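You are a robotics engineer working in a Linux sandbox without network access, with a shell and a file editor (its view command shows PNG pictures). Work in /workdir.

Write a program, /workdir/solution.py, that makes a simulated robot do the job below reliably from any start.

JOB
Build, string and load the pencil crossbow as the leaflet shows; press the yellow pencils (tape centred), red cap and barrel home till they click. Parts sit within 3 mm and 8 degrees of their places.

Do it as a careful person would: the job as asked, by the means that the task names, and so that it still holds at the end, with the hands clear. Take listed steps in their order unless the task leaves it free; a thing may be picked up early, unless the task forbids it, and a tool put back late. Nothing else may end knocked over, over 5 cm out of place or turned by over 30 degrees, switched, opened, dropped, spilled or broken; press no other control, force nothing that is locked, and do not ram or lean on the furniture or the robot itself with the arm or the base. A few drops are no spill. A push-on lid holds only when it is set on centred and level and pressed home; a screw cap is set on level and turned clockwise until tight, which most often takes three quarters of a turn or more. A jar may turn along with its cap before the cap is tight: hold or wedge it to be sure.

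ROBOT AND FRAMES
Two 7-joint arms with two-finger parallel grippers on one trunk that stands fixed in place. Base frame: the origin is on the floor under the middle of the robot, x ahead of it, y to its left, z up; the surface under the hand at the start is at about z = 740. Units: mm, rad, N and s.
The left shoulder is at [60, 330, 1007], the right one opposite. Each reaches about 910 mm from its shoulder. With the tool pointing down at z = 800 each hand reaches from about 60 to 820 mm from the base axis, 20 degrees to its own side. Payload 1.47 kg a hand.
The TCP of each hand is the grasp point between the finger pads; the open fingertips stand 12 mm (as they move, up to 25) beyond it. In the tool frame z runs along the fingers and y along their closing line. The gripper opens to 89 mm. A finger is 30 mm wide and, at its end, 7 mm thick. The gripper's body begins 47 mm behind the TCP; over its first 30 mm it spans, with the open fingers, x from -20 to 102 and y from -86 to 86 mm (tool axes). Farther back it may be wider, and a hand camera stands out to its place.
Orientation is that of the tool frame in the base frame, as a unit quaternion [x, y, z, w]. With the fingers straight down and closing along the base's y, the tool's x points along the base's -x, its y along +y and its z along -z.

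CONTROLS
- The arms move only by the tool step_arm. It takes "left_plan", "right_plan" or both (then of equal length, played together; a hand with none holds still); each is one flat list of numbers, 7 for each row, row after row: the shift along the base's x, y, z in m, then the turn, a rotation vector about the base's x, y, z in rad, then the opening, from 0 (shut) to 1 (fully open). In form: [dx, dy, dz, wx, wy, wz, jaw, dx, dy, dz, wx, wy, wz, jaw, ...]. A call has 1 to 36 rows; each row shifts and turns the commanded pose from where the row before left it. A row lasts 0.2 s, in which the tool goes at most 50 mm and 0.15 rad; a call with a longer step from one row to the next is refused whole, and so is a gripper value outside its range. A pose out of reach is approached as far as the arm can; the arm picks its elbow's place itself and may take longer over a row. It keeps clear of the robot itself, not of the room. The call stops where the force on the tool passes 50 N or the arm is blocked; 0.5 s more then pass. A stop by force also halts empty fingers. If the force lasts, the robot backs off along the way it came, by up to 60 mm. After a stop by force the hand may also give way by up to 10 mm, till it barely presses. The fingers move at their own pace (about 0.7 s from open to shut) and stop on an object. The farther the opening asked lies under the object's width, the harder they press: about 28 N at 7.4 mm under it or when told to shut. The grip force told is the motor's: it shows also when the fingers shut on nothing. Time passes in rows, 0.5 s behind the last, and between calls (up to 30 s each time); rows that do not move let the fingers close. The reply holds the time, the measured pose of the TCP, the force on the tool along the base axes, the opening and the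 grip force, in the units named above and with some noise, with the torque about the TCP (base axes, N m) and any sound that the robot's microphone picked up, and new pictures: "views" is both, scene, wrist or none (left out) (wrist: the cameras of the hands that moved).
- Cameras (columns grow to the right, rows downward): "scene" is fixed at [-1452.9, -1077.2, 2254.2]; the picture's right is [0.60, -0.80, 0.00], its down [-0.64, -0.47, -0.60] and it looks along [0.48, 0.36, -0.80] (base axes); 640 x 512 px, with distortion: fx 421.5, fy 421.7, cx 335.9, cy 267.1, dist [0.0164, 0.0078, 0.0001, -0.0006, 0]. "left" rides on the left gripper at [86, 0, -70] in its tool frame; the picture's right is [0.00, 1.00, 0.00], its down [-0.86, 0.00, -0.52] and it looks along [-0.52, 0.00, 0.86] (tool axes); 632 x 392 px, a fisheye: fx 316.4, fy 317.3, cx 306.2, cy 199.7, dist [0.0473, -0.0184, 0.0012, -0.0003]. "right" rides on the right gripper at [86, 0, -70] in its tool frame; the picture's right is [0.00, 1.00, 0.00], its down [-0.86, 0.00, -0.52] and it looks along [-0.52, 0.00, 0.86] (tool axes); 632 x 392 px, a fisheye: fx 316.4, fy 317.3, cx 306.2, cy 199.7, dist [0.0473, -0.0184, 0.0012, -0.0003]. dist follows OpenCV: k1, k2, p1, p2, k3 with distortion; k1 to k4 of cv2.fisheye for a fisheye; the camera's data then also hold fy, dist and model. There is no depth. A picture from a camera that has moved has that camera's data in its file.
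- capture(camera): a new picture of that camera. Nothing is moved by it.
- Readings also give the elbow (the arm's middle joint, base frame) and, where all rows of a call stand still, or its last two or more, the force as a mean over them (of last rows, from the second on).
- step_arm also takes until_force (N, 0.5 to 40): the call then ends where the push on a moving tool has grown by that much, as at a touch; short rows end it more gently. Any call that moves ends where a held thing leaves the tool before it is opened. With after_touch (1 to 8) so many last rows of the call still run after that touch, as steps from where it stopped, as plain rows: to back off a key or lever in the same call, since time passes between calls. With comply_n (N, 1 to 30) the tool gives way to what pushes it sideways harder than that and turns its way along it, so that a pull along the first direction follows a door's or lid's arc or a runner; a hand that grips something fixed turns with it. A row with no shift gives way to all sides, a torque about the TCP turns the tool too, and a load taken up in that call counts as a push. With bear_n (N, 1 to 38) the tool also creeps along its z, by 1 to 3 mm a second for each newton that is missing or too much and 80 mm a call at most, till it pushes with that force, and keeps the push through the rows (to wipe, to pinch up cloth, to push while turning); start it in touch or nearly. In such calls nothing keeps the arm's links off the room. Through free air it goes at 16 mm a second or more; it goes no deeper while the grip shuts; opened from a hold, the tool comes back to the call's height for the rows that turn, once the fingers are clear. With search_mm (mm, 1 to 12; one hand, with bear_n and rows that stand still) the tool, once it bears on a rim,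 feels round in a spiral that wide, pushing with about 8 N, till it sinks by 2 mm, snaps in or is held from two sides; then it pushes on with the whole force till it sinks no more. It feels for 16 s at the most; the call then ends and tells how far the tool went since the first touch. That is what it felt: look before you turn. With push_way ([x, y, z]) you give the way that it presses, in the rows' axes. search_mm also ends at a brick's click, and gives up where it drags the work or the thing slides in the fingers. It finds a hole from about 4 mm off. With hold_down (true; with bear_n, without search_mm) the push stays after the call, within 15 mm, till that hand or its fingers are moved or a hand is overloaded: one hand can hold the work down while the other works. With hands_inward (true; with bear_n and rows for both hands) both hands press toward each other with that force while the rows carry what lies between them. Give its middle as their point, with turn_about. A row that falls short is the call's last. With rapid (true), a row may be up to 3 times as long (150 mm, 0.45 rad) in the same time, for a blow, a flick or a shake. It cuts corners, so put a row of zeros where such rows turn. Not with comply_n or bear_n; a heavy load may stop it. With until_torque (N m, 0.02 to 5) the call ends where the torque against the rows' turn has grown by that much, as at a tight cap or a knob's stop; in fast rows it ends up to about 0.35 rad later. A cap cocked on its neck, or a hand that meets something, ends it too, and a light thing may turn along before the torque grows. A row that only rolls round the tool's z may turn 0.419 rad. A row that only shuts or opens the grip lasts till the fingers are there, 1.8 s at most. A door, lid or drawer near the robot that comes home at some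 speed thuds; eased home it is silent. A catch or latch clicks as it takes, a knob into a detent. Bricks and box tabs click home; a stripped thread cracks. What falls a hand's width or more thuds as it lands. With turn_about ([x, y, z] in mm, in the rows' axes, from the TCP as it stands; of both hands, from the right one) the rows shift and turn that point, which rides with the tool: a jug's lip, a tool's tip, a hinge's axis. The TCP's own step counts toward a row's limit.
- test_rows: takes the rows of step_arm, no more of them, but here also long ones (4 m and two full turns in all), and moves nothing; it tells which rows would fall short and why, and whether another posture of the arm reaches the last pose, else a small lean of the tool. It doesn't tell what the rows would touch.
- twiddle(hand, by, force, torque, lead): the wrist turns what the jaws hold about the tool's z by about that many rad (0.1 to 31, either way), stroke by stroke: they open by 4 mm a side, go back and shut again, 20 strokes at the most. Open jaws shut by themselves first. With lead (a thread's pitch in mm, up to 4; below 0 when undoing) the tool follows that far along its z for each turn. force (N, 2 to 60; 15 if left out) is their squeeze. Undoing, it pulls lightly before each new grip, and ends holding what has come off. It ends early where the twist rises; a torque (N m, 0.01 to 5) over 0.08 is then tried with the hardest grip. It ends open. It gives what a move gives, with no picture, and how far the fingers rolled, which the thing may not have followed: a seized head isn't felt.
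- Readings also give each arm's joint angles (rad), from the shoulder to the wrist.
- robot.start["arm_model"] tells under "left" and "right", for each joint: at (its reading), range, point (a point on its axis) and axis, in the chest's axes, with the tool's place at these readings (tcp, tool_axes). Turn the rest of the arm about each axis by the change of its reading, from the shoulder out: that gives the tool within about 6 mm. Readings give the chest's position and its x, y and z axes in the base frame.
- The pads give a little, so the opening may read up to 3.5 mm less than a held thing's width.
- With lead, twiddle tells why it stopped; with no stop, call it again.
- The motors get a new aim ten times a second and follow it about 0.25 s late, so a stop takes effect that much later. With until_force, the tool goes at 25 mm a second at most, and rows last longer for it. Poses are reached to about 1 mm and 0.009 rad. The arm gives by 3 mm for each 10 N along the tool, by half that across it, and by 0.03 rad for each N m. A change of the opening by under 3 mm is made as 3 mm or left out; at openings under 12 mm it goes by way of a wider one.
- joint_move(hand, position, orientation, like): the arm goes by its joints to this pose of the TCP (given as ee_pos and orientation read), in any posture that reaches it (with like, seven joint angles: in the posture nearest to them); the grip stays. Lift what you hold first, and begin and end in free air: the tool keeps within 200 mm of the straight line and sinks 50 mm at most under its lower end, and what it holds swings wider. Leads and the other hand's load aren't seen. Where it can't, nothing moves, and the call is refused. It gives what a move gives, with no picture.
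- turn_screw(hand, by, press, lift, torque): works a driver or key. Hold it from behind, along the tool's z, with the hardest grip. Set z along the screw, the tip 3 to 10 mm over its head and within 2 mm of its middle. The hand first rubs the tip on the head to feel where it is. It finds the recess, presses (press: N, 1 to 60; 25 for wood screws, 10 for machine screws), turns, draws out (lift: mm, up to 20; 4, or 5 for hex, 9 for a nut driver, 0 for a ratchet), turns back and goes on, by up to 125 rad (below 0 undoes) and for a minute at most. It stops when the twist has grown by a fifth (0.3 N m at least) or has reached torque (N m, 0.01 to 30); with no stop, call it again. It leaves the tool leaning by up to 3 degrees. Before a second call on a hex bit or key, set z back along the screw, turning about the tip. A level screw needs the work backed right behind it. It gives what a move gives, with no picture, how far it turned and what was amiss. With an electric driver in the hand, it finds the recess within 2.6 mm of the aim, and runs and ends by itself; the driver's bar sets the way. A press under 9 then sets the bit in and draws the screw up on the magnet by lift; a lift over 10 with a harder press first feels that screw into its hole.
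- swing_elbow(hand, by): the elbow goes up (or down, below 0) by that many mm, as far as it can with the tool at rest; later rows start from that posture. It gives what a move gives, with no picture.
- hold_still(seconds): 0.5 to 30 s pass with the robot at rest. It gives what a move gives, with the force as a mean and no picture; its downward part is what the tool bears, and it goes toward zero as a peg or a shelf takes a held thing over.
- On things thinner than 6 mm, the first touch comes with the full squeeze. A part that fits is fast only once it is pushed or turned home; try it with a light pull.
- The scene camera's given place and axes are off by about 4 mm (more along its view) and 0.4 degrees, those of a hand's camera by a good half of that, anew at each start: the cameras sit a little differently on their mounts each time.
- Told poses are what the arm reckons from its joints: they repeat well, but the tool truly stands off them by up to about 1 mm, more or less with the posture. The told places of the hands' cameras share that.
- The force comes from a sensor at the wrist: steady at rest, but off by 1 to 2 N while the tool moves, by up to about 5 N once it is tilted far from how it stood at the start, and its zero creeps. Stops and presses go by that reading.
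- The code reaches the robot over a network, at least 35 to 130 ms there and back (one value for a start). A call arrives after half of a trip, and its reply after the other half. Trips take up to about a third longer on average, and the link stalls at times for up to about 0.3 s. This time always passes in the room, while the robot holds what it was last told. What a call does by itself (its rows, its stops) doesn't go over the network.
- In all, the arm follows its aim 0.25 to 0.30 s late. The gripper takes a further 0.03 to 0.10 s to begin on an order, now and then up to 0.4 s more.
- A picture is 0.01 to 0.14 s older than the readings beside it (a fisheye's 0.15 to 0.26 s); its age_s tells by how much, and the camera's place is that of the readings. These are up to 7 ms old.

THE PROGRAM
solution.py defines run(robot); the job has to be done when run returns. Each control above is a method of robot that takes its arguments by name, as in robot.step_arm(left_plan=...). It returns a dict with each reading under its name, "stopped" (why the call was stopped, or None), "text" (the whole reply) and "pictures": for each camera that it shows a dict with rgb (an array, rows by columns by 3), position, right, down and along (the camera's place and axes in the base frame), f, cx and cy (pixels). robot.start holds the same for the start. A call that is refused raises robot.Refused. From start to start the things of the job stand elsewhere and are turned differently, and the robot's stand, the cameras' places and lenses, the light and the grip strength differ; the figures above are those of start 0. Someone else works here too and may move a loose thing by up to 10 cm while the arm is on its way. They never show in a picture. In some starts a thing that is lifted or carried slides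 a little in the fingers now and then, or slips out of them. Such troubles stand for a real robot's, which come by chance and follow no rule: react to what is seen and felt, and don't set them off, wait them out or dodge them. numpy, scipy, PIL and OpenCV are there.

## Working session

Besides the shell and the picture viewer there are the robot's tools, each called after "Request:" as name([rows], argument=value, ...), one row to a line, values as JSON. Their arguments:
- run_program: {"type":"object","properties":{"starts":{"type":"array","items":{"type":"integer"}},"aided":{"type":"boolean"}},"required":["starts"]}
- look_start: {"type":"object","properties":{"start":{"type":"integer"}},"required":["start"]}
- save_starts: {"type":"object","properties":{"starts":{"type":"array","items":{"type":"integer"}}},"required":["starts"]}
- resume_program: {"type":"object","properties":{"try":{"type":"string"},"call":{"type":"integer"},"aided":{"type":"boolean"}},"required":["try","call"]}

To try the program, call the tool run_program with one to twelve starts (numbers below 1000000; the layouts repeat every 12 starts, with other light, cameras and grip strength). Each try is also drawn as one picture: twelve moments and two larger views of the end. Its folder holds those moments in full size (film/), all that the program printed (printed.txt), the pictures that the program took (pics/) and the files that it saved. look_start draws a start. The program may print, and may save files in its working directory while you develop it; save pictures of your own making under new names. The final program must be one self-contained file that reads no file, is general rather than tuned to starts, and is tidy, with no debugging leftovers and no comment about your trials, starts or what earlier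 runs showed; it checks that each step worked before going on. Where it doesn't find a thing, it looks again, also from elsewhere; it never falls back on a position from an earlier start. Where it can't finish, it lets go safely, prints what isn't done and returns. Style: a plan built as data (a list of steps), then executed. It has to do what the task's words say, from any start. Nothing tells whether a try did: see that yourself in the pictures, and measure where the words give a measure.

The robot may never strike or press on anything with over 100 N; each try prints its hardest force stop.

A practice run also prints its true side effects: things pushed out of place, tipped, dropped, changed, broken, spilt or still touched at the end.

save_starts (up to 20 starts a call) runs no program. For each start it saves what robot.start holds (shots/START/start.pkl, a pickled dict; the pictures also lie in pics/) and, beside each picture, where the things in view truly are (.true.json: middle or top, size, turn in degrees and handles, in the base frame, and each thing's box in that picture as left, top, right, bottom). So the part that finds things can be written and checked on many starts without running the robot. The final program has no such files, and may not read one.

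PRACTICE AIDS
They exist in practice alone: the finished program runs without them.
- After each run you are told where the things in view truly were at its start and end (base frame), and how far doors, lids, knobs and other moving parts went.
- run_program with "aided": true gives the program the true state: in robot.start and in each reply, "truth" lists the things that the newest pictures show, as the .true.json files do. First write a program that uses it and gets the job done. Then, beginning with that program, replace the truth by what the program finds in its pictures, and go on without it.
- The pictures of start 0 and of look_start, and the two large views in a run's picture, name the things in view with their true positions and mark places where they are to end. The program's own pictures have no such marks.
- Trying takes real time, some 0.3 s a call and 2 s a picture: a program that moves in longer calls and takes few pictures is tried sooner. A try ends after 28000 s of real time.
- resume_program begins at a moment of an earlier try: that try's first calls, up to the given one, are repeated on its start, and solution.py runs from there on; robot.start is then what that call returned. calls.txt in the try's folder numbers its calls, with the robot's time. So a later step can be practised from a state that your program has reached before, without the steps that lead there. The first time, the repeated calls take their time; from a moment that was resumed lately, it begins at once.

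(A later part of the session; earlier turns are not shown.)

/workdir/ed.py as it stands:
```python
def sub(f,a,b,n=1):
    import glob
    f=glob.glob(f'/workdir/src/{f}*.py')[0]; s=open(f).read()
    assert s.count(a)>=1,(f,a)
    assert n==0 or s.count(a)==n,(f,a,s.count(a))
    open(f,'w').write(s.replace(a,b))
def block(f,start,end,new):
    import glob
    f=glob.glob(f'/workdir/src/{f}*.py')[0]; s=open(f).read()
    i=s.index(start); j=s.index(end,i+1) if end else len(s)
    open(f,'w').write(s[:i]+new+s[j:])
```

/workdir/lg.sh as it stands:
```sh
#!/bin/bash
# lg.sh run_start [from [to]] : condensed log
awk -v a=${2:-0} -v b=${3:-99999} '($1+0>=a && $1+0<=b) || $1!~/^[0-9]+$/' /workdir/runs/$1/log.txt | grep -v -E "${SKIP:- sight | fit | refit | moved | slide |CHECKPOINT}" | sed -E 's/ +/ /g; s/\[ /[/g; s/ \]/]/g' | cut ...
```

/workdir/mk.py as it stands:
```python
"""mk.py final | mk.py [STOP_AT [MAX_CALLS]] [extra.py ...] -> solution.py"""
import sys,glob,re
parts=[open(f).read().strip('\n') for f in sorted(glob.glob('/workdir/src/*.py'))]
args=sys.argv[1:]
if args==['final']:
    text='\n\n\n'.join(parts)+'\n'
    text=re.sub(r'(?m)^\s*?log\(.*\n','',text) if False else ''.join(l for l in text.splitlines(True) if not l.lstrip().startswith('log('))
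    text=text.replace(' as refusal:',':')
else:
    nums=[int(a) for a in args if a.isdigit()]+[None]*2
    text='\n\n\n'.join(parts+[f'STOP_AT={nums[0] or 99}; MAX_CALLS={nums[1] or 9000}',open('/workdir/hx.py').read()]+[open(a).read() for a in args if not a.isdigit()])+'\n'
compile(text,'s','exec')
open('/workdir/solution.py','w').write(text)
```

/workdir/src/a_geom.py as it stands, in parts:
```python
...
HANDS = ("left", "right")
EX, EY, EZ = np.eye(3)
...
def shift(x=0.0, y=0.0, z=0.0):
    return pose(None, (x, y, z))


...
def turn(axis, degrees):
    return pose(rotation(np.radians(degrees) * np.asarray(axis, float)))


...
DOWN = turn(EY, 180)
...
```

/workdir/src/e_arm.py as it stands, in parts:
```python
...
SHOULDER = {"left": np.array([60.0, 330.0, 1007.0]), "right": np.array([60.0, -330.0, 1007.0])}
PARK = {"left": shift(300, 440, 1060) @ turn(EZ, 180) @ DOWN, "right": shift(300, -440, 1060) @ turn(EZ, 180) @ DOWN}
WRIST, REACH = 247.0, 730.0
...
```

```bash
cd /workdir && cat > t.py <<'EOF'
from ed import *
sub('e','''PARK = {"left": shift(300, 440, 1060) @ turn(EZ, 180) @ DOWN, "right": shift(300, -440, 1060) @ turn(EZ, 180) @ DOWN}''',
'''PARK = {hand: shift(245, 540 * side, 1060) @ turn(EZ, 180 + 40 * side) @ DOWN for hand, side in zip(HANDS, (1, -1))}''')
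EOF
python t.py; export OMP_NUM_THREADS=1; (python dry.py 0 1 2 3 4 5 seed=3 from=0 > v/d1.txt 2>&1 &  python dry.py 6 7 8 9 10 11 from=0 seed=3 > v/d2.txt 2>&1; wait); cat v/d1.txt v/d2.txt | cut -c1-250; python mk.py 99 1900
```

```text
== layout 0 calls 630 picks r1.1 l0.2 l2.4 l0.1 l2.3 r2.9 r1.6 r1.0 l0.9 l0.7 l1.8 r1.6 l1.3 r1.9 l0.6 warn [] t 13
== layout 1 calls 622 picks r1.2 l0.1 l2.3 l0.2 l2.4 r1.2 r3.4 r1.0 l1.2 r1.0 l1.9 r2.3 r0.7 r1.9 l0.3 warn [] t 13
== layout 2 calls 672 picks r1.1 l0.2 l2.4 l0.2 l2.4 r1.3 r1.0 r0.8 r13.8 r1.4 l1.8 r0.6 l1.9 r1.2 l0.4 r1.9 r0.3 warn [] t 13
== layout 3 calls 623 picks r1.2 l0.2 l2.4 l0.1 l2.3 r1.2 r1.1 r1.5 l1.3 r0.5 l1.8 r1.5 l1.4 r2.6 l0.3 warn [] t 12
== layout 4 calls 637 picks r2.3 l0.1 l2.3 l0.2 l2.4 r1.8 r1.0 r1.2 l1.2 r0.7 l1.9 r1.8 l0.2 r1.9 l0.3 warn [] t 13
== layout 5 calls 671 picks r3.5 l0.1 l2.3 l0.2 l2.4 r1.6 r1.0 r1.6 r13.8 r1.4 l2.2 r1.6 l2.0 r1.5 l0.5 r3.3 l1.0 warn [] t 13
== layout 6 calls 635 picks l2.0 l0.1 l2.3 l0.2 l2.4 r1.3 r1.0 r1.0 l2.0 l0.3 l1.9 r1.2 r0.5 r1.9 l0.3 warn [] t 13
== layout 7 calls 624 picks r1.2 l0.2 l2.4 l0.1 l2.3 l1.5 r1.8 r1.0 l1.4 r1.1 l1.8 r1.8 r0.6 r1.9 l0.4 warn [] t 15
== layout 8 calls 615 picks r2.3 l0.1 l2.3 l0.2 l2.4 r1.7 r1.0 r1.0 l1.1 r0.6 l1.9 r1.4 l0.5 r1.9 r0.3 warn [] t 14
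== layout 9 calls 620 picks l1.2 l0.1 l2.4 l0.1 l2.3 r1.7 r1.0 r1.0 l0.6 r0.7 l1.8 r1.7 l0.3 r1.9 l0.3 warn [] t 11
== layout 10 calls 647 picks l1.2 l0.1 l2.3 l0.2 l2.4 r2.2 r1.0 r1.2 r0.7 l1.9 r0.8 l1.9 r2.1 l0.1 r1.9 l0.3 warn [] t 12
== layout 11 calls 625 picks l1.1 l0.1 l2.3 l0.2 l2.4 r2.8 r0.9 r2.8 l1.3 l0.6 l1.9 r1.6 l0.0 r1.9 r0.3 warn [] t 14
```

Request:
run_program(starts=[12,13,14,15,16,17,18,19,20,21,22,23], aided=true)

```text
start 12: the simulator could not run this start; take another

start 13: the simulator could not run this start; take another

start 14: the program did not end by itself; ended at 83 s after 78 calls; force stops 0; side effects: none; picture: runs/023_start14/film.png
truly, at the start (base frame, mm): crossbow jig middle [472.0, 41.0, 774.0], turned -93.0 degrees; stock pencil middle [484.0, 309.0, 765.0], turned 7.0 degrees; stock pencil middle [489.0, 270.0, 765.0], turned 7.0 degrees; cross saddle middle [613.0, -85.0, 750.0], turned -12.0 degrees; wound band middle [307.0, -100.0, 746.0], turned -178.0 degrees; wound band middle [455.0, -238.0, 755.0], turned -90.0 degrees; banded clothes peg middle [505.0, -317.0, 758.0], turned -27.0 degrees; string tip middle [658.0, -323.0, 750.0], turned 111.0 degrees; string tip middle [646.0, -377.0, 748.0], turned 127.0 degrees; eraser-tipped dart middle [429.0, 221.0, 766.0], turned -173.0 degrees; taped pencil middle [474.0, 389.0, 765.0], turned -83.0 degrees; taped pencil middle [479.0, 349.0, 765.0], turned -83.0 degrees; cross cap middle [339.0, -424.0, 748.0], turned -28.0 degrees; short barrel middle [554.0, 237.0, 765.0], turned 7.0 degrees; clip board middle [450.0, -253.0, 750.0], turned -90.0 degrees; pencil board middle [474.0, 308.0, 753.0], turned -83.0 degrees
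truly, at the end (base frame, mm): crossbow jig middle [472.0, 41.0, 774.0], turned -93.0 degrees; stock pencil middle [484.0, 309.0, 765.0], turned 7.0 degrees; stock pencil middle [489.0, 270.0, 765.0], turned 7.0 degrees; cross saddle middle [613.0, -85.0, 750.0], turned -12.0 degrees; wound band middle [307.0, -100.0, 746.0], turned -178.0 degrees; wound band middle [455.0, -238.0, 755.0], turned -90.0 degrees; banded clothes peg middle [505.0, -317.0, 758.0], turned -27.0 degrees; string tip middle [658.0, -323.0, 750.0], turned 111.0 degrees; string tip middle [646.0, -377.0, 748.0], turned 127.0 degrees; eraser-tipped dart middle [429.0, 221.0, 766.0], turned -173.0 degrees; taped pencil middle [474.0, 389.0, 765.0], turned -83.0 degrees; taped pencil middle [479.0, 349.0, 765.0], turned -83.0 degrees; cross cap middle [339.0, -424.0, 748.0], turned -28.0 degrees; short barrel middle [554.0, 237.0, 765.0], turned 7.0 degrees; pencil board middle [474.0, 308.0, 753.0], turned -83.0 degrees; crossbow leaflet middle [783.0, 38.0, 873.0], turned -96.0 degrees

start 15: the program did not end by itself; ended at 81 s after 79 calls; force stops 0; side effects: none; picture: runs/023_start15/film.png
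truly, at the start (base frame, mm): crossbow jig middle [531.0, 130.0, 774.0], turned -76.0 degrees; stock pencil middle [494.0, 421.0, 765.0], turned 2.0 degrees; stock pencil middle [495.0, 381.0, 765.0], turned 2.0 degrees; cross saddle middle [690.0, -257.0, 750.0], turned 95.0 degrees; wound band middle [610.0, -324.0, 746.0], turned 137.0 degrees; wound band middle [498.0, -127.0, 755.0], turned -92.0 degrees; banded clothes peg middle [350.0, -219.0, 763.0], turned -49.0 degrees; string tip middle [523.0, -112.0, 763.0], turned 56.0 degrees; string tip middle [587.0, -170.0, 757.0], turned 18.0 degrees; eraser-tipped dart middle [430.0, 339.0, 766.0], turned -178.0 degrees; taped pencil middle [491.0, 501.0, 765.0], turned -88.0 degrees; taped pencil middle [492.0, 461.0, 765.0], turned -88.0 degrees; cross cap middle [577.0, -67.0, 757.0], turned -91.0 degrees; short barrel middle [556.0, 342.0, 765.0], turned 2.0 degrees; clip board middle [493.0, -142.0, 750.0], turned -92.0 degrees; bowstring middle [544.0, -155.0, 753.0]
truly, at the end (base frame, mm): crossbow jig middle [531.0, 130.0, 774.0], turned -76.0 degrees; stock pencil middle [494.0, 421.0, 765.0], turned 2.0 degrees; stock pencil middle [495.0, 381.0, 765.0], turned 2.0 degrees; cross saddle middle [690.0, -257.0, 750.0], turned 95.0 degrees; wound band middle [610.0, -324.0, 746.0], turned 137.0 degrees; wound band middle [498.0, -127.0, 755.0], turned -92.0 degrees; banded clothes peg middle [350.0, -219.0, 763.0], turned -49.0 degrees; string tip middle [523.0, -112.0, 763.0], turned 56.0 degrees; string tip middle [587.0, -170.0, 757.0], turned 18.0 degrees; eraser-tipped dart middle [430.0, 339.0, 766.0], turned -178.0 degrees; taped pencil middle [491.0, 501.0, 765.0], turned -88.0 degrees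; taped pencil middle [492.0, 461.0, 765.0], turned -88.0 degrees; cross cap middle [577.0, -67.0, 757.0], turned -91.0 degrees; short barrel middle [556.0, 342.0, 765.0], turned 2.0 degrees; crossbow leaflet middle [831.0, 129.0, 873.0], turned -88.0 degrees; clip board middle [493.0, -142.0, 750.0], turned -92.0 degrees

start 16: the simulator could not run this start; take another

start 17: the simulator could not run this start; take another

start 18: the program ran to its end; ended at 1868 s after 1254 calls; force stops 0; side effects: none; picture: runs/023_start18/film.png
truly, at the start (base frame, mm): crossbow jig middle [482.0, 93.0, 774.0], turned -91.0 degrees; stock pencil middle [485.0, 366.0, 765.0], turned 7.0 degrees; stock pencil middle [490.0, 327.0, 765.0], turned 7.0 degrees; cross saddle middle [431.0, -72.0, 755.0], turned -92.0 degrees; wound band middle [357.0, 76.0, 746.0], turned 101.0 degrees; wound band middle [436.0, -179.0, 755.0], turned -93.0 degrees; banded clothes peg middle [517.0, -216.0, 763.0], turned 68.0 degrees; string tip middle [369.0, -90.0, 766.0], turned 132.0 degrees; string tip middle [355.0, -235.0, 763.0], turned 129.0 degrees; eraser-tipped dart middle [430.0, 279.0, 766.0], turned -173.0 degrees; taped pencil middle [475.0, 446.0, 765.0], turned -83.0 degrees; taped pencil middle [480.0, 406.0, 765.0], turned -83.0 degrees; cross cap middle [677.0, -305.0, 748.0], turned -110.0 degrees; short barrel middle [555.0, 294.0, 765.0], turned 7.0 degrees; bowstring middle [362.0, -162.0, 775.0]; clip board middle [431.0, -193.0, 750.0], turned -93.0 degrees
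truly, at the end (base frame, mm): crossbow jig middle [531.0, 98.0, 774.0], turned -89.0 degrees; stock pencil middle [526.0, 116.0, 804.0], turned -89.0 degrees; stock pencil middle [534.0, 116.0, 804.0], turned -89.0 degrees; cross saddle middle [531.0, 53.0, 798.0], turned -89.0 degrees; wound band middle [478.0, 52.0, 796.0], turned 91.0 degrees; wound band middle [586.0, 54.0, 796.0], turned -90.0 degrees; banded clothes peg middle [529.0, 202.0, 811.0], turned -89.0 degrees; string tip middle [610.0, 54.0, 804.0], turned 91.0 degrees; string tip middle [452.0, 52.0, 804.0], turned -89.0 degrees; eraser-tipped dart middle [400.0, -131.0, 753.0], turned -90.0 degrees; taped pencil middle [531.0, 57.0, 797.0], turned -89.0 degrees; taped pencil middle [531.0, 49.0, 797.0], turned -89.0 degrees; cross cap middle [531.0, 34.0, 810.0], turned -89.0 degrees; short barrel middle [531.0, 4.0, 815.0], turned 91.0 degrees; pencil board middle [475.0, 365.0, 753.0], turned -83.0 degrees
78 FAILURE the jig was not made out survey>calibrate
1096 FAILURE the jig is not where it was load>mount>enter>sight_load
1160 FAILURE the fingers did not get hold of the dart load>mount>fetch>pick
1185 FAILURE the jig is not where it was load>mount>enter>sight_load
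1250 FAILURE the fingers did not get hold of the dart load>mount>fetch>pick
Stopped because the fingers did not get hold of the dart. Not done: load dart; confirm right band; confirm left band; confirm right tip; confirm left tip; confirm peg
calls 1254 cpu 250

start 19: the simulator could not run this start; take another

start 20: the simulator could not run this start; take another

start 21: the simulator could not run this start; take another

start 22: the simulator could not run this start; take another

start 23: the simulator could not run this start; take another
```

```bash
cd /workdir; ls runs | grep 023; free -m; cat /sys/fs/cgroup/memory.max /sys/fs/cgroup/memory.peak /sys/fs/cgroup/memory.events 2>/dev/null; df -h /workdir | tail -1; for s in 14 15; do tail -3 runs/023_start$s/calls.txt; cat runs/023_start$s/printed.txt | tail; tail -5 runs/023_start$s/log.txt; done; du -sh runs; W=200 ./lg.sh 023_start18 0 170
```

```text
023_start12
023_start13
023_start14
023_start15
023_start16
023_start17
023_start18
023_start19
023_start20
023_start21
023_start22
023_start23
               total        used        free      shared  buff/cache   available
Mem:            3984         355        3409          13         443        3629
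Swap:              0           0           0
/dev/vda        252G  3.7G   78G   5% /
76 81.2 s test_rows
77 82.4 s step_arm
78 82.5 s capture
  78       sight peg 0.35 [ 453.51 -239.07  757.  ]
  78       fit peg [ 505.18 -318.85  758.44] tilt 115 [0.69 0.25 0.94]
  78       fit peg [ 486.73 -294.93  760.43] tilt 3 [0.26 0.1  0.13]
  78       fit peg [ 519.11 -325.63  757.65] tilt 114 [0.44 0.14 0.22]
  78       fit peg [383.87 115.9  762.71] tilt 178 [0.4  0.16 0.32]
77 79.8 s test_rows
78 81.0 s step_arm
79 81.1 s capture
  79       sight peg 0.34 [425.71 165.03 757.  ]
  79       sight peg 0.33 [434.71 135.03 757.  ]
  79       sight peg 0.33 [ 497.71 -128.97  757.  ]
  79       fit peg [ 604.54 -327.21  765.61] tilt 40 [0.2  0.05 0.25]
  79       fit peg [ 340.2  -173.4   756.41] tilt 112 [0.37 0.14 0.35]
2.2G	runs
 0 STEP lay saddle 0 0.0
 33 furniture jig [480.64 91.75 773.84] -91.0 0.52
 33 furniture rack [474.63 363.36 753.25] -82.8 0.48
 33 furniture tray [428.61 -193.42 749.7] -92.8 0.54
 33 furniture leaflet [847.42 86.53 872.] -2.3 0.36
 78 calibrated 0.24 [array([-5.93, -1.52, 0.29, 0. , 0.01, 0. , 0. , 3.32, 4.24, -3.51, -1.68, -0.71]), array([-1.85, 0.17, 0.72, 0. , 0. , -0. , -0. , -0.47, -1.94, 3.51, 1.68, 0.48])]
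 78 FAILURE the jig was not made out survey>calibrate
 78 STEP lay saddle 1 75.7
 109 furniture jig [527.42 94.02 773.85] -87.5 0.29
 109 furniture rack [470.52 354.76 753.25] -83.4 0.29
 109 furniture tray [434.21 -191.55 749.7] -92.7 0.45
 109 furniture leaflet [842.03 70.5 872.] -1.0 0.23
 155 calibrated 0.75 [array([-0.13, -0.52, -2.36, -0. , 0. , -0. , -0.01, 0.3 , -1.31, -0.08, -0.07, 0.78]), array([-1.34, -0.25, -0.84, 0. , 0. , -0. , -0.01, -0.56, -1.57, 0.08, 0.07, 0.39])]
 169 studied saddle [430.63 -72.45 754.42] tilt 23.8 yaw -2.0 0.79 ERR [-0.37 -0.45 -0.58] true yaw -92.0 tilt 24
 169 choose saddle 700 1268 66 49 left cost 1.97 w 28 open 39 drop 0.0 tip [-0.13 0. 8.76] lean 16>8 yaw -92>-87 seatcost 0.0
```

```bash
cd /workdir && dmesg 2>/dev/null | grep -i -E "kill|oom" | tail -15 | cut -c1-220; for s in 12 13 16 17 19 20 21 22 23; do echo $s $(ls runs/023_start$s | wc -l) $(tail -1 runs/023_start$s/log.txt | cut -c1-100); done; ls -la --time-style=full-iso runs/023_start12 | tail -5;  ls -la --time-style=full-iso runs/023_start18/k_0078* runs/023_start18/log.txt
```

```text
12 22 79 sight band 0.6 [526.94 202.4 757. ]
13 22 79 sight peg 0.36 [419.4 6.57 757. ]
16 22 77 sight peg 0.35 [304.4 214.65 757. ]
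17 22 78 fit dart [579.85 268.97 770.13] tilt 0 [0.73 0.29 1.02]
19 22 78 fit peg [ 363.88 -261.28 754.02] tilt 0 [0.58 0.27 0.91]
20 22 78 fit peg [ 279.4 -153.19 753.69] tilt 179 [0.42 0.21 0.04]
21 22 78 fit peg [296.45 4.22 758.38] tilt 0 [0.34 0.14 0.49]
22 22 79 fit peg [ 634.76 -228.72 754.89] tilt 0 [0.63 0.23 0.92]
23 22 78 sight peg 0.28 [508.64 -6.52 757. ]
-rw-r--r--  1 agent agent 747107 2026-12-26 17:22:26.288768902 +0000 k_0079_calibrate.pkl
-rw-r--r--  1 agent agent   2895 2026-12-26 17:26:58.554978198 +0000 log.txt
drwxr-xr-x  2 agent agent   4096 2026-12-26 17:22:26.234928424 +0000 pics
-rw-r--r--  1 agent agent      0 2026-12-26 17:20:34.987739494 +0000 printed.txt
-rw-r--r--  1 agent agent 120085 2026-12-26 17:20:34.455666753 +0000 solution.py
-rw-r--r-- 1 agent agent 747109 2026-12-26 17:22:24.190966626 +0000 runs/023_start18/k_0078_calibrate.pkl
-rw-r--r-- 1 agent agent  39672 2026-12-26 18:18:12.971107872 +0000 runs/023_start18/log.txt
```

```bash
cd /workdir && W=200 ./lg.sh 023_start18 170 1260 | grep -v -E "last look|in hand|held |hold |guides"
```

```text
 185 picked [0.31 0.17 0.45 0.19 0.33 -0.23] opening 28.1 width 28 force [-0.2 -0.1 0.1]
 196 lowered [0.09 -0.21 -0.88 -0.13 0.11 -0.13] None
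 205 verify saddle [-0.11 -0.06 -0.04 0.28 0.76 -0.07] [0.72, 0.72] ERR [-0.6 -0.79 -0.29] true yaw -87.0 tilt 0
 205 STEP lay first yellow pencil 0 316.6
 213 studied yellow [480.12 405.83 765.02] tilt 0.1 yaw 7.4 0.74 ERR [0.12 -0.17 0.02] true yaw -83.0 tilt 0
 213 choose yellow 2688 1436 2 1 left cost 0.18 w 8 open 19 drop 0.0 tip [72. 0. -5.] lean 0>0 yaw -173>-177 seatcost 0.0
 221 picked [-0.2 0.15 -0.51 -0.1 -0.17 -0.03] opening 7.9 width 8 force [0. 0.2 0.3]
 232 lowered [0.74 -0.3 0.46 0.35 0.12 0.12] touch
 241 verify first yellow pencil [-0.81 -0.15 0.18 0. 0.18 -0.06] [0.72, 0.72] ERR [-0.3 -0.01 -0.22] true yaw -87.0 tilt 0
 241 STEP press first yellow pencil 0 362.9
 252 pressed 12 [0.33 0.63 -0.38 0.08 -0.08 0.35] [-0.3 0.2 1.] 0
 253 # 384.9 {'heard': 'snap'}
 253 pressed 19 [0.26 0.13 -0.38 0.16 -0.16 0.35] [-1. 0.6 1.7] 1
 261 verify first yellow pencil [0.04 -0.06 0.1 0. 0.02 0.04] [0.74, 0.74] ERR [-0.44 -1.33 -0.3] true yaw -87.0 tilt 0
 261 STEP lay second yellow pencil 0 392.0
 268 studied yellow [474.95 445.65 765.16] tilt 0.1 yaw 7.4 0.69 ERR [-0.05 -0.35 0.16] true yaw -83.0 tilt 0
 268 choose yellow 2688 1400 307 103 left cost 2.39 w 8 open 19 drop 8.0 tip [72. 0. -3.] lean 0>0 yaw -173>-177 seatcost 0.0
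 278 picked [0.02 0.01 0.05 0.12 0.02 0.02] opening 7.9 width 8 force [-0.1 -0.2 0.3]
 289 lowered [0.34 -0.54 -0.85 -0.35 -0.31 -0.] touch
 298 verify second yellow pencil [-1.03 0.15 0.17 0. 0.09 0.03] [0.67, 0.67] ERR [-0.83 0.07 -0.23] true yaw -87.0 tilt 0
 298 STEP press second yellow pencil 0 440.6
 309 # 460.4 {'heard': 'snap'}
 309 pressed 19 [-0.18 1.16 -0.38 0.08 -0.24 -0.] [0.4 0.4 1.8] 1
 317 verify second yellow pencil [0.14 -0.17 0.14 -0. 0.07 0.02] [0.67, 0.68] ERR [-0.66 -0.93 -0.26] true yaw -87.0 tilt 0
 317 STEP lay first green pencil 0 468.1
 324 studied green [491.12 326.57 765.49] tilt 0.2 yaw 7.4 0.85 ERR [1.12 -0.43 0.49] true yaw 7.0 tilt 0
 324 choose green 1920 1274 1 1 left cost 0.17 w 8 open 19 drop 0.0 tip [15. 0. -5.] lean 0>0 yaw -173>93 seatcost 0.0
 335 picked [0.55 -0.33 -0.01 0.02 -0.13 -0.19] opening 7.9 width 8 force [0.1 -0.2 0.6]
 346 lowered [0.31 0.28 0.74 -0.07 0.04 -0.16] touch
 355 verify first green pencil [-0.09 0.35 0.1 0. 0.11 -0.18] [0.86, 0.86] ERR [0.39 -0.34 -0.09] true yaw -87.0 tilt 0
 355 STEP lay second green pencil 0 516.4
 362 studied green [484.63 366.12 764.88] tilt 0.1 yaw 7.4 0.89 ERR [-0.37 0.12 -0.12] true yaw 7.0 tilt 0
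 362 choose green 1920 1192 255 108 left cost 2.36 w 8 open 19 drop 8.0 tip [15. 0. -3.] lean 0>0 yaw -173>93 seatcost 0.0
 373 picked [-0.84 0.06 -0. -0.23 0.13 0.15] opening 7.9 width 8 force [0.1 -0.3 0.4]
 384 lowered [0.15 0.21 -0.77 -0.16 -0.05 0.15] touch
 393 verify second green pencil [0.5 0. 0.24 0. 0.15 0.02] [0.81, 0.81] ERR [-0.44 -0.39 0.04] true yaw -87.0 tilt 0
 393 STEP lay cap 0 566.3
 406 studied cap [676.22 -305.17 748.68] tilt 0.0 yaw -109.9 0.78 ERR [-0.78 -0.17 0.68] true yaw -110.0 tilt 0
 406 choose cap 4148 834 38 6 right cost 1.20 w 34.2 open 45.2 drop 0.0 tip [0. 0. 0.6] lean 0>0 yaw 70>93 seatcost 0.0
 419 picked [-0.2 -0.91 0.32 -0.32 0.06 -0.15] opening 34.4 width 34.2 force [-0.2 0.2 -0.1]
 427 lowered [0.25 0.36 1.21 0.11 -0.09 0.07] touch
 436 verify cap [-0.25 0.29 1.02 0.34 -0.11 0.03] [0.79, 0.79] ERR [0.36 -0.33 0.25] true yaw -87.0 tilt 0
 436 STEP press cap 0 623.1
 448 # 645.1 {'heard': 'snap'}
 448 pressed 27 [0.78 -0.71 1.81 -0.24 0.23 -0.06] [-0.3 0. 1.3] 1
 456 verify cap [0.01 0.09 -0.02 0.03 -0.15 0.12] [0.75, 0.75] ERR [-0.31 -0.5 0.22] true yaw -87.0 tilt 0
 456 STEP thread_on right band 0 654.8
 467 studied band [356.44 75.78 746.77] tilt 0.0 yaw 11.6 0.72 ERR [-0.56 -0.22 0.77] true yaw 101.0 tilt 0
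 467 choose band 3956 1936 80 19 right cost 0.96 w 21.8 open 32.8 drop 0.0 tip [-3. 0. -4.] lean 0>0 yaw 12>3 seatcost 0.0
 476 picked [0.01 -0.01 -0.31 0.05 -0.46 -0.08] opening 20.8 width 21.8 force [-0.2 0.1 -0.2]
 493 touch [-0.11 -0.18 0.58 -0.01 -0.13 0.17] True
 537 verify right band [0.99 0.01 0.02 -0.07 0.43 0.36] [0.86, 0.86] ERR [0.28 -0.47 0.62] true yaw 93.0 tilt 0
 537 STEP thread_on left band 0 767.0
 548 studied band [435.9 -178.79 755.68] tilt 180.0 yaw -2.9 0.77 ERR [-0.1 0.21 0.68] true yaw -93.0 tilt 0
 548 choose band 3956 1514 37 9 right cost 0.98 w 21.8 open 32.8 drop 0.0 tip [-3. 0. -4.] lean 0>0 yaw 177>-177 seatcost 0.0
 559 picked [0.35 -0.52 0.5 -0.35 -0.33 0.26] opening 20.8 width 21.8 force [-0.1 0. -0.3]
 575 touch [0.59 0.44 -0.46 0.11 -0.1 0.25] True
 622 verify left band [-1.67 -0.07 -0.06 -0.26 0.55 0.82] [0.76, 0.81] ERR [0.1 -0.25 0.54] true yaw -88.0 tilt 0
 622 STEP thread_on peg 0 889.8
 637 studied peg [516.81 -216.31 763.34] tilt 0.0 yaw 67.8 0.64 ERR [-0.19 -0.31 0.34] true yaw 68.0 tilt 0
 637 choose peg 4226 651 31 7 left cost 2.04 w 21.7 open 32.7 drop 0.0 tip [0. 0. -4.] lean 0>0 yaw 68>-89 seatcost 0.0
 650 picked [0.08 0.3 -0.15 -0.29 -0.19 0.01] opening 21.6 width 21.7 force [-0.1 0. 0.2]
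 667 touch [-0.12 -0.93 -0.01 0.09 0.17 -0.04] True
 712 verify peg [0.43 -0.48 -0.33 -0.32 1.03 0.45] [0.69, 0.69] ERR [-0.74 -0.58 -0.05] true yaw -89.0 tilt 0
 712 STEP straighten right tip 0 1036.8
 727 studied tip [369.04 -89.77 766.37] tilt 17.3 yaw -137.9 0.88 ERR [0.04 0.23 0.37] true yaw 132.0 tilt 18
 736 studied tip [354.67 -234.86 763.78] tilt 0.0 yaw -141.1 0.78 ERR [-0.33 0.14 0.78] true yaw 129.0 tilt 0
 736 choose tip 12520 3990 1 1 left cost 0.31 w 23 open 34.0 drop 0.0 tip [1.81 0. -6.76] lean 2>2 yaw 42>42 seatcost 0.0
 736 choose tip 12520 4060 24 5 right cost 0.73 w 23 open 34.0 drop 0.0 tip [0. 0. -5.5] lean 0>0 yaw -141>-141 seatcost 0.0
 748 picked [-0.23 0.01 0.08 -0.21 0.14 -0.07] opening 22.8 width 23 force [-0.2 -0.1 0.5]
 760 stood [-7.95 -14.55 14.88] 0 -170 0.77 ERR [-0.11 -0.74 0.89] true yaw 100.0 tilt 0
 767 lowered [0.09 0.15 0.86 0. 0. 0.] touch
 783 studied tip [421.02 -207.32 763.61] tilt 0.4 yaw -169.8 0.8 ERR [0.02 -0.32 0.61] true yaw 100.0 tilt 0
 792 studied tip [524.24 -199.64 763.38] tilt 0.0 yaw -138.0 0.83 ERR [-0.76 0.36 0.38] true yaw 132.0 tilt 0
 792 STEP lay barrel 0 1178.0
 804 studied barrel [554.89 293.69 765.24] tilt 0.1 yaw 7.4 0.89 ERR [-0.11 -0.31 0.24] true yaw 7.0 tilt 14
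 804 choose barrel 1152 834 207 4 left cost 2.79 w 8 open 19 drop 5.0 tip [2.7 0. -2.28] lean 8>8 yaw -173>-89 seatcost 0.0
 812 picked [-0.07 0.29 0.08 0.23 -0.11 -0.08] opening 8.4 width 8 force [-0.2 -0.5 -0.1]
 823 lowered [0.53 -0.34 0.96 -0.2 0.18 -0.19] touch
 832 verify barrel [-0.05 0.23 0.27 0. 0.4 0.2] [0.83, 0.83] ERR [-0.52 -0.51 0.87] true yaw 91.0 tilt 18
 832 STEP press barrel 0 1237.5
 843 # 1256.9 {'heard': 'snap'}
 843 pressed 23 [1.52 0.12 -0.08 -0. -0.22 -0.11] [-0.9 0.3 2.8] 1
 851 verify barrel [-0.23 -0.03 0.04 0. -0.27 0.72] [0.65, 0.65] ERR [-0.69 -0.52 0.64] true yaw 91.0 tilt 22
 851 STEP first_tip right tip 0 1264.4
 864 studied tip [421.15 -207.42 763.79] tilt 0.0 yaw -169.8 0.8 ERR [0.15 -0.42 0.79] true yaw 100.0 tilt 0
 873 studied tip [524.19 -199.73 763.5] tilt 0.0 yaw -137.9 0.83 ERR [-0.81 0.27 0.5] true yaw 132.0 tilt 0
 873 choose tip 4188 1067 6 1 right cost 1.92 w 23 open 34 drop 0.0 tip [0. 0. -5.5] lean 0>0 yaw -170>1 seatcost 0.0
 884 picked [-0.38 0.09 -0.93 0.1 0.12 -0.1] opening 22.8 width 23 force [-0.3 -0.3 -0.4]
 906 touch [-0.55 0. 0.93 0. 0.06 0.3] True
 947 verify right tip [0.17 0.37 -0.26 0.17 -0.39 -0.15] [0.83, 0.83] ERR [0.26 -0.44 -0.43] true yaw -89.0 tilt 0
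 947 STEP second_tip left tip 0 1417.5
 962 studied tip [463.35 133.01 780.34] tilt 0.0 yaw -133.6 0.77 ERR [-0.65 0.01 0.34] true yaw 137.0 tilt 0
 962 choose tip 168 336 1 1 left cost 0.22 w 6.2 open 17.2 drop 0.0 tip [-5.45 0. 13.99] lean 0>0 yaw -104>-74 seatcost 0.0
 975 picked [-0.11 -0.29 0.76 -0.21 0.27 -0.19] opening 5.5 width 6.2 force [-0.1 -0.3 -0.6]
 984 lowered [0.26 0.44 0.43 0.12 -0.3 -0.02] touch
 996 studied tip [470.75 156.13 780.38] tilt 0.0 yaw -108.5 0.81 ERR [-0.25 0.13 0.38] true yaw 161.0 tilt 0
 996 choose tip 4188 745 8 1 right cost 1.41 w 23 open 34 drop 0.0 tip [0. 0. -5.5] lean 0>0 yaw -109>-179 seatcost 0.0
1012 picked [0.11 -0.17 -0.24 0.36 -0.3 0.44] opening 22.8 width 23 force [-0.3 -0.4 -0.1]
1029 touch [1.23 -0.04 0.46 0.02 -0.21 0.19] True
1069 verify left tip [0.04 -0.02 0.1 -0. 2.18 0.06] [0.8, 0.8] ERR [-0.43 -0.44 -0.09] true yaw 91.0 tilt 3
1069 STEP load dart 0 1613.9
1081 studied dart [429.53 278.47 767.1] tilt 0.2 yaw -173.1 0.83 ERR [-0.47 -0.53 1.1] true yaw -173.0 tilt 8
1081 choose dart 384 168 1 1 left cost 0.29 w 3 open 14 drop 0.0 tip [-19. 0. -5.] lean 0>0 yaw -173>-89 seatcost 0.0
1091 picked [-0.32 0.11 0.24 0.44 0.17 0.14] opening 3.1 width 3 force [-0.1 -0.5 -0.4]
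1096 FAILURE the jig is not where it was load>mount>enter>sight_load
1096 STEP load dart 1 1649.7
1104 lowered [0.39 0.12 1.27 0.08 0.08 -0.08] touch
1145 studied dart [402.49 -132.31 754.8] tilt 2.7 yaw -89.0 0.82 ERR [-0.51 -0.31 1.8] true yaw -89.0 tilt 9
1145 choose dart 384 196 19 5 right cost 0.31 w 3 open 14 drop 0.0 tip [-19. 0. -2.3] lean 3>0 yaw 91>91 seatcost 0.0
1158 picked [-0.11 -0.64 -1.93 0.03 -0.24 -0.25] opening 0.0 width 3 force [-0.2 -0.3 3.1]
1160 STEP load dart 2 1742.0
1167 studied dart [402.04 -132.23 754.66] tilt 2.6 yaw -90.2 0.82 ERR [0.04 -0.23 1.66] true yaw -90.0 tilt 27
1167 choose dart 384 196 10 3 right cost 0.35 w 3 open 14 drop 0.0 tip [-19. 0. -2.3] lean 3>0 yaw -90>-89 seatcost 0.0
1180 picked [0.19 -0.05 0.6 0.14 -0.3 0.15] opening 3.1 width 3 force [-0.4 -0.6 0.1]
1185 FAILURE the jig is not where it was load>mount>enter>sight_load
1185 STEP load dart 3 1773.9
1193 lowered [-0.09 0.28 1.22 -0. 0. 0.32] touch
1237 studied dart [401.46 -131.02 754.36] tilt 3.0 yaw -88.6 0.81 ERR [-0.54 -0.02 1.36] true yaw -89.0 tilt 27
1237 choose dart 384 196 16 4 right cost 0.45 w 3 open 14 drop 0.0 tip [-19. 0. -2.3] lean 3>0 yaw -89>-89 seatcost 0.0
1248 picked [0.68 0.84 -2.11 -0.1 -0.19 -0.1] opening 0.0 width 3 force [-0.5 -0.6 0.7]
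1254 END 1868.0 cpu 250
```

```bash
cd /workdir && ls && wc -l src/*.py && cat mk.py && free -m
```

```text
bak
cal0.pkl
cam.py
dev.py
dry.py
ed.py
fj.py
fj2.py
fj3.py
fp.py
hx.py
jig.pkl
kin.py
leaf.py
lg.sh
lib0.py
m1.py
m2.py
mk.py
mkfit.py
mr.pkl
p1.py
pics
q.py
resume.txt
runs
shots
show.py
sl.py
solution.py
src
start0
t.py
t2.py
t3.py
t4.py
t5.py
t6.py
v
x0.py
x1.py
   181 src/a_geom.py
   126 src/b_models.py
   308 src/c_fit.py
   367 src/d_find.py
   209 src/e_arm.py
   278 src/f_cell.py
   424 src/g_grasp.py
   510 src/h_steps.py
  2403 total
"""mk.py final | mk.py [STOP_AT [MAX_CALLS]] [extra.py ...] -> solution.py"""
import sys,glob,re
parts=[open(f).read().strip('\n') for f in sorted(glob.glob('/workdir/src/*.py'))]
args=sys.argv[1:]
if args==['final']:
    text='\n\n\n'.join(parts)+'\n'
    text=re.sub(r'(?m)^\s*?log\(.*\n','',text) if False else ''.join(l for l in text.splitlines(True) if not l.lstrip().startswith('log('))
    text=text.replace(' as refusal:',':')
else:
    nums=[int(a) for a in args if a.isdigit()]+[None]*2
    text='\n\n\n'.join(parts+[f'STOP_AT={nums[0] or 99}; MAX_CALLS={nums[1] or 9000}',open('/workdir/hx.py').read()]+[open(a).read() for a in args if not a.isdigit()])+'\n'
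compile(text,'s','exec')
open('/workdir/solution.py','w').write(text)
               total        used        free      shared  buff/cache   available
Mem:            3984         354        3420          13         434        3630
Swap:              0           0           0
```

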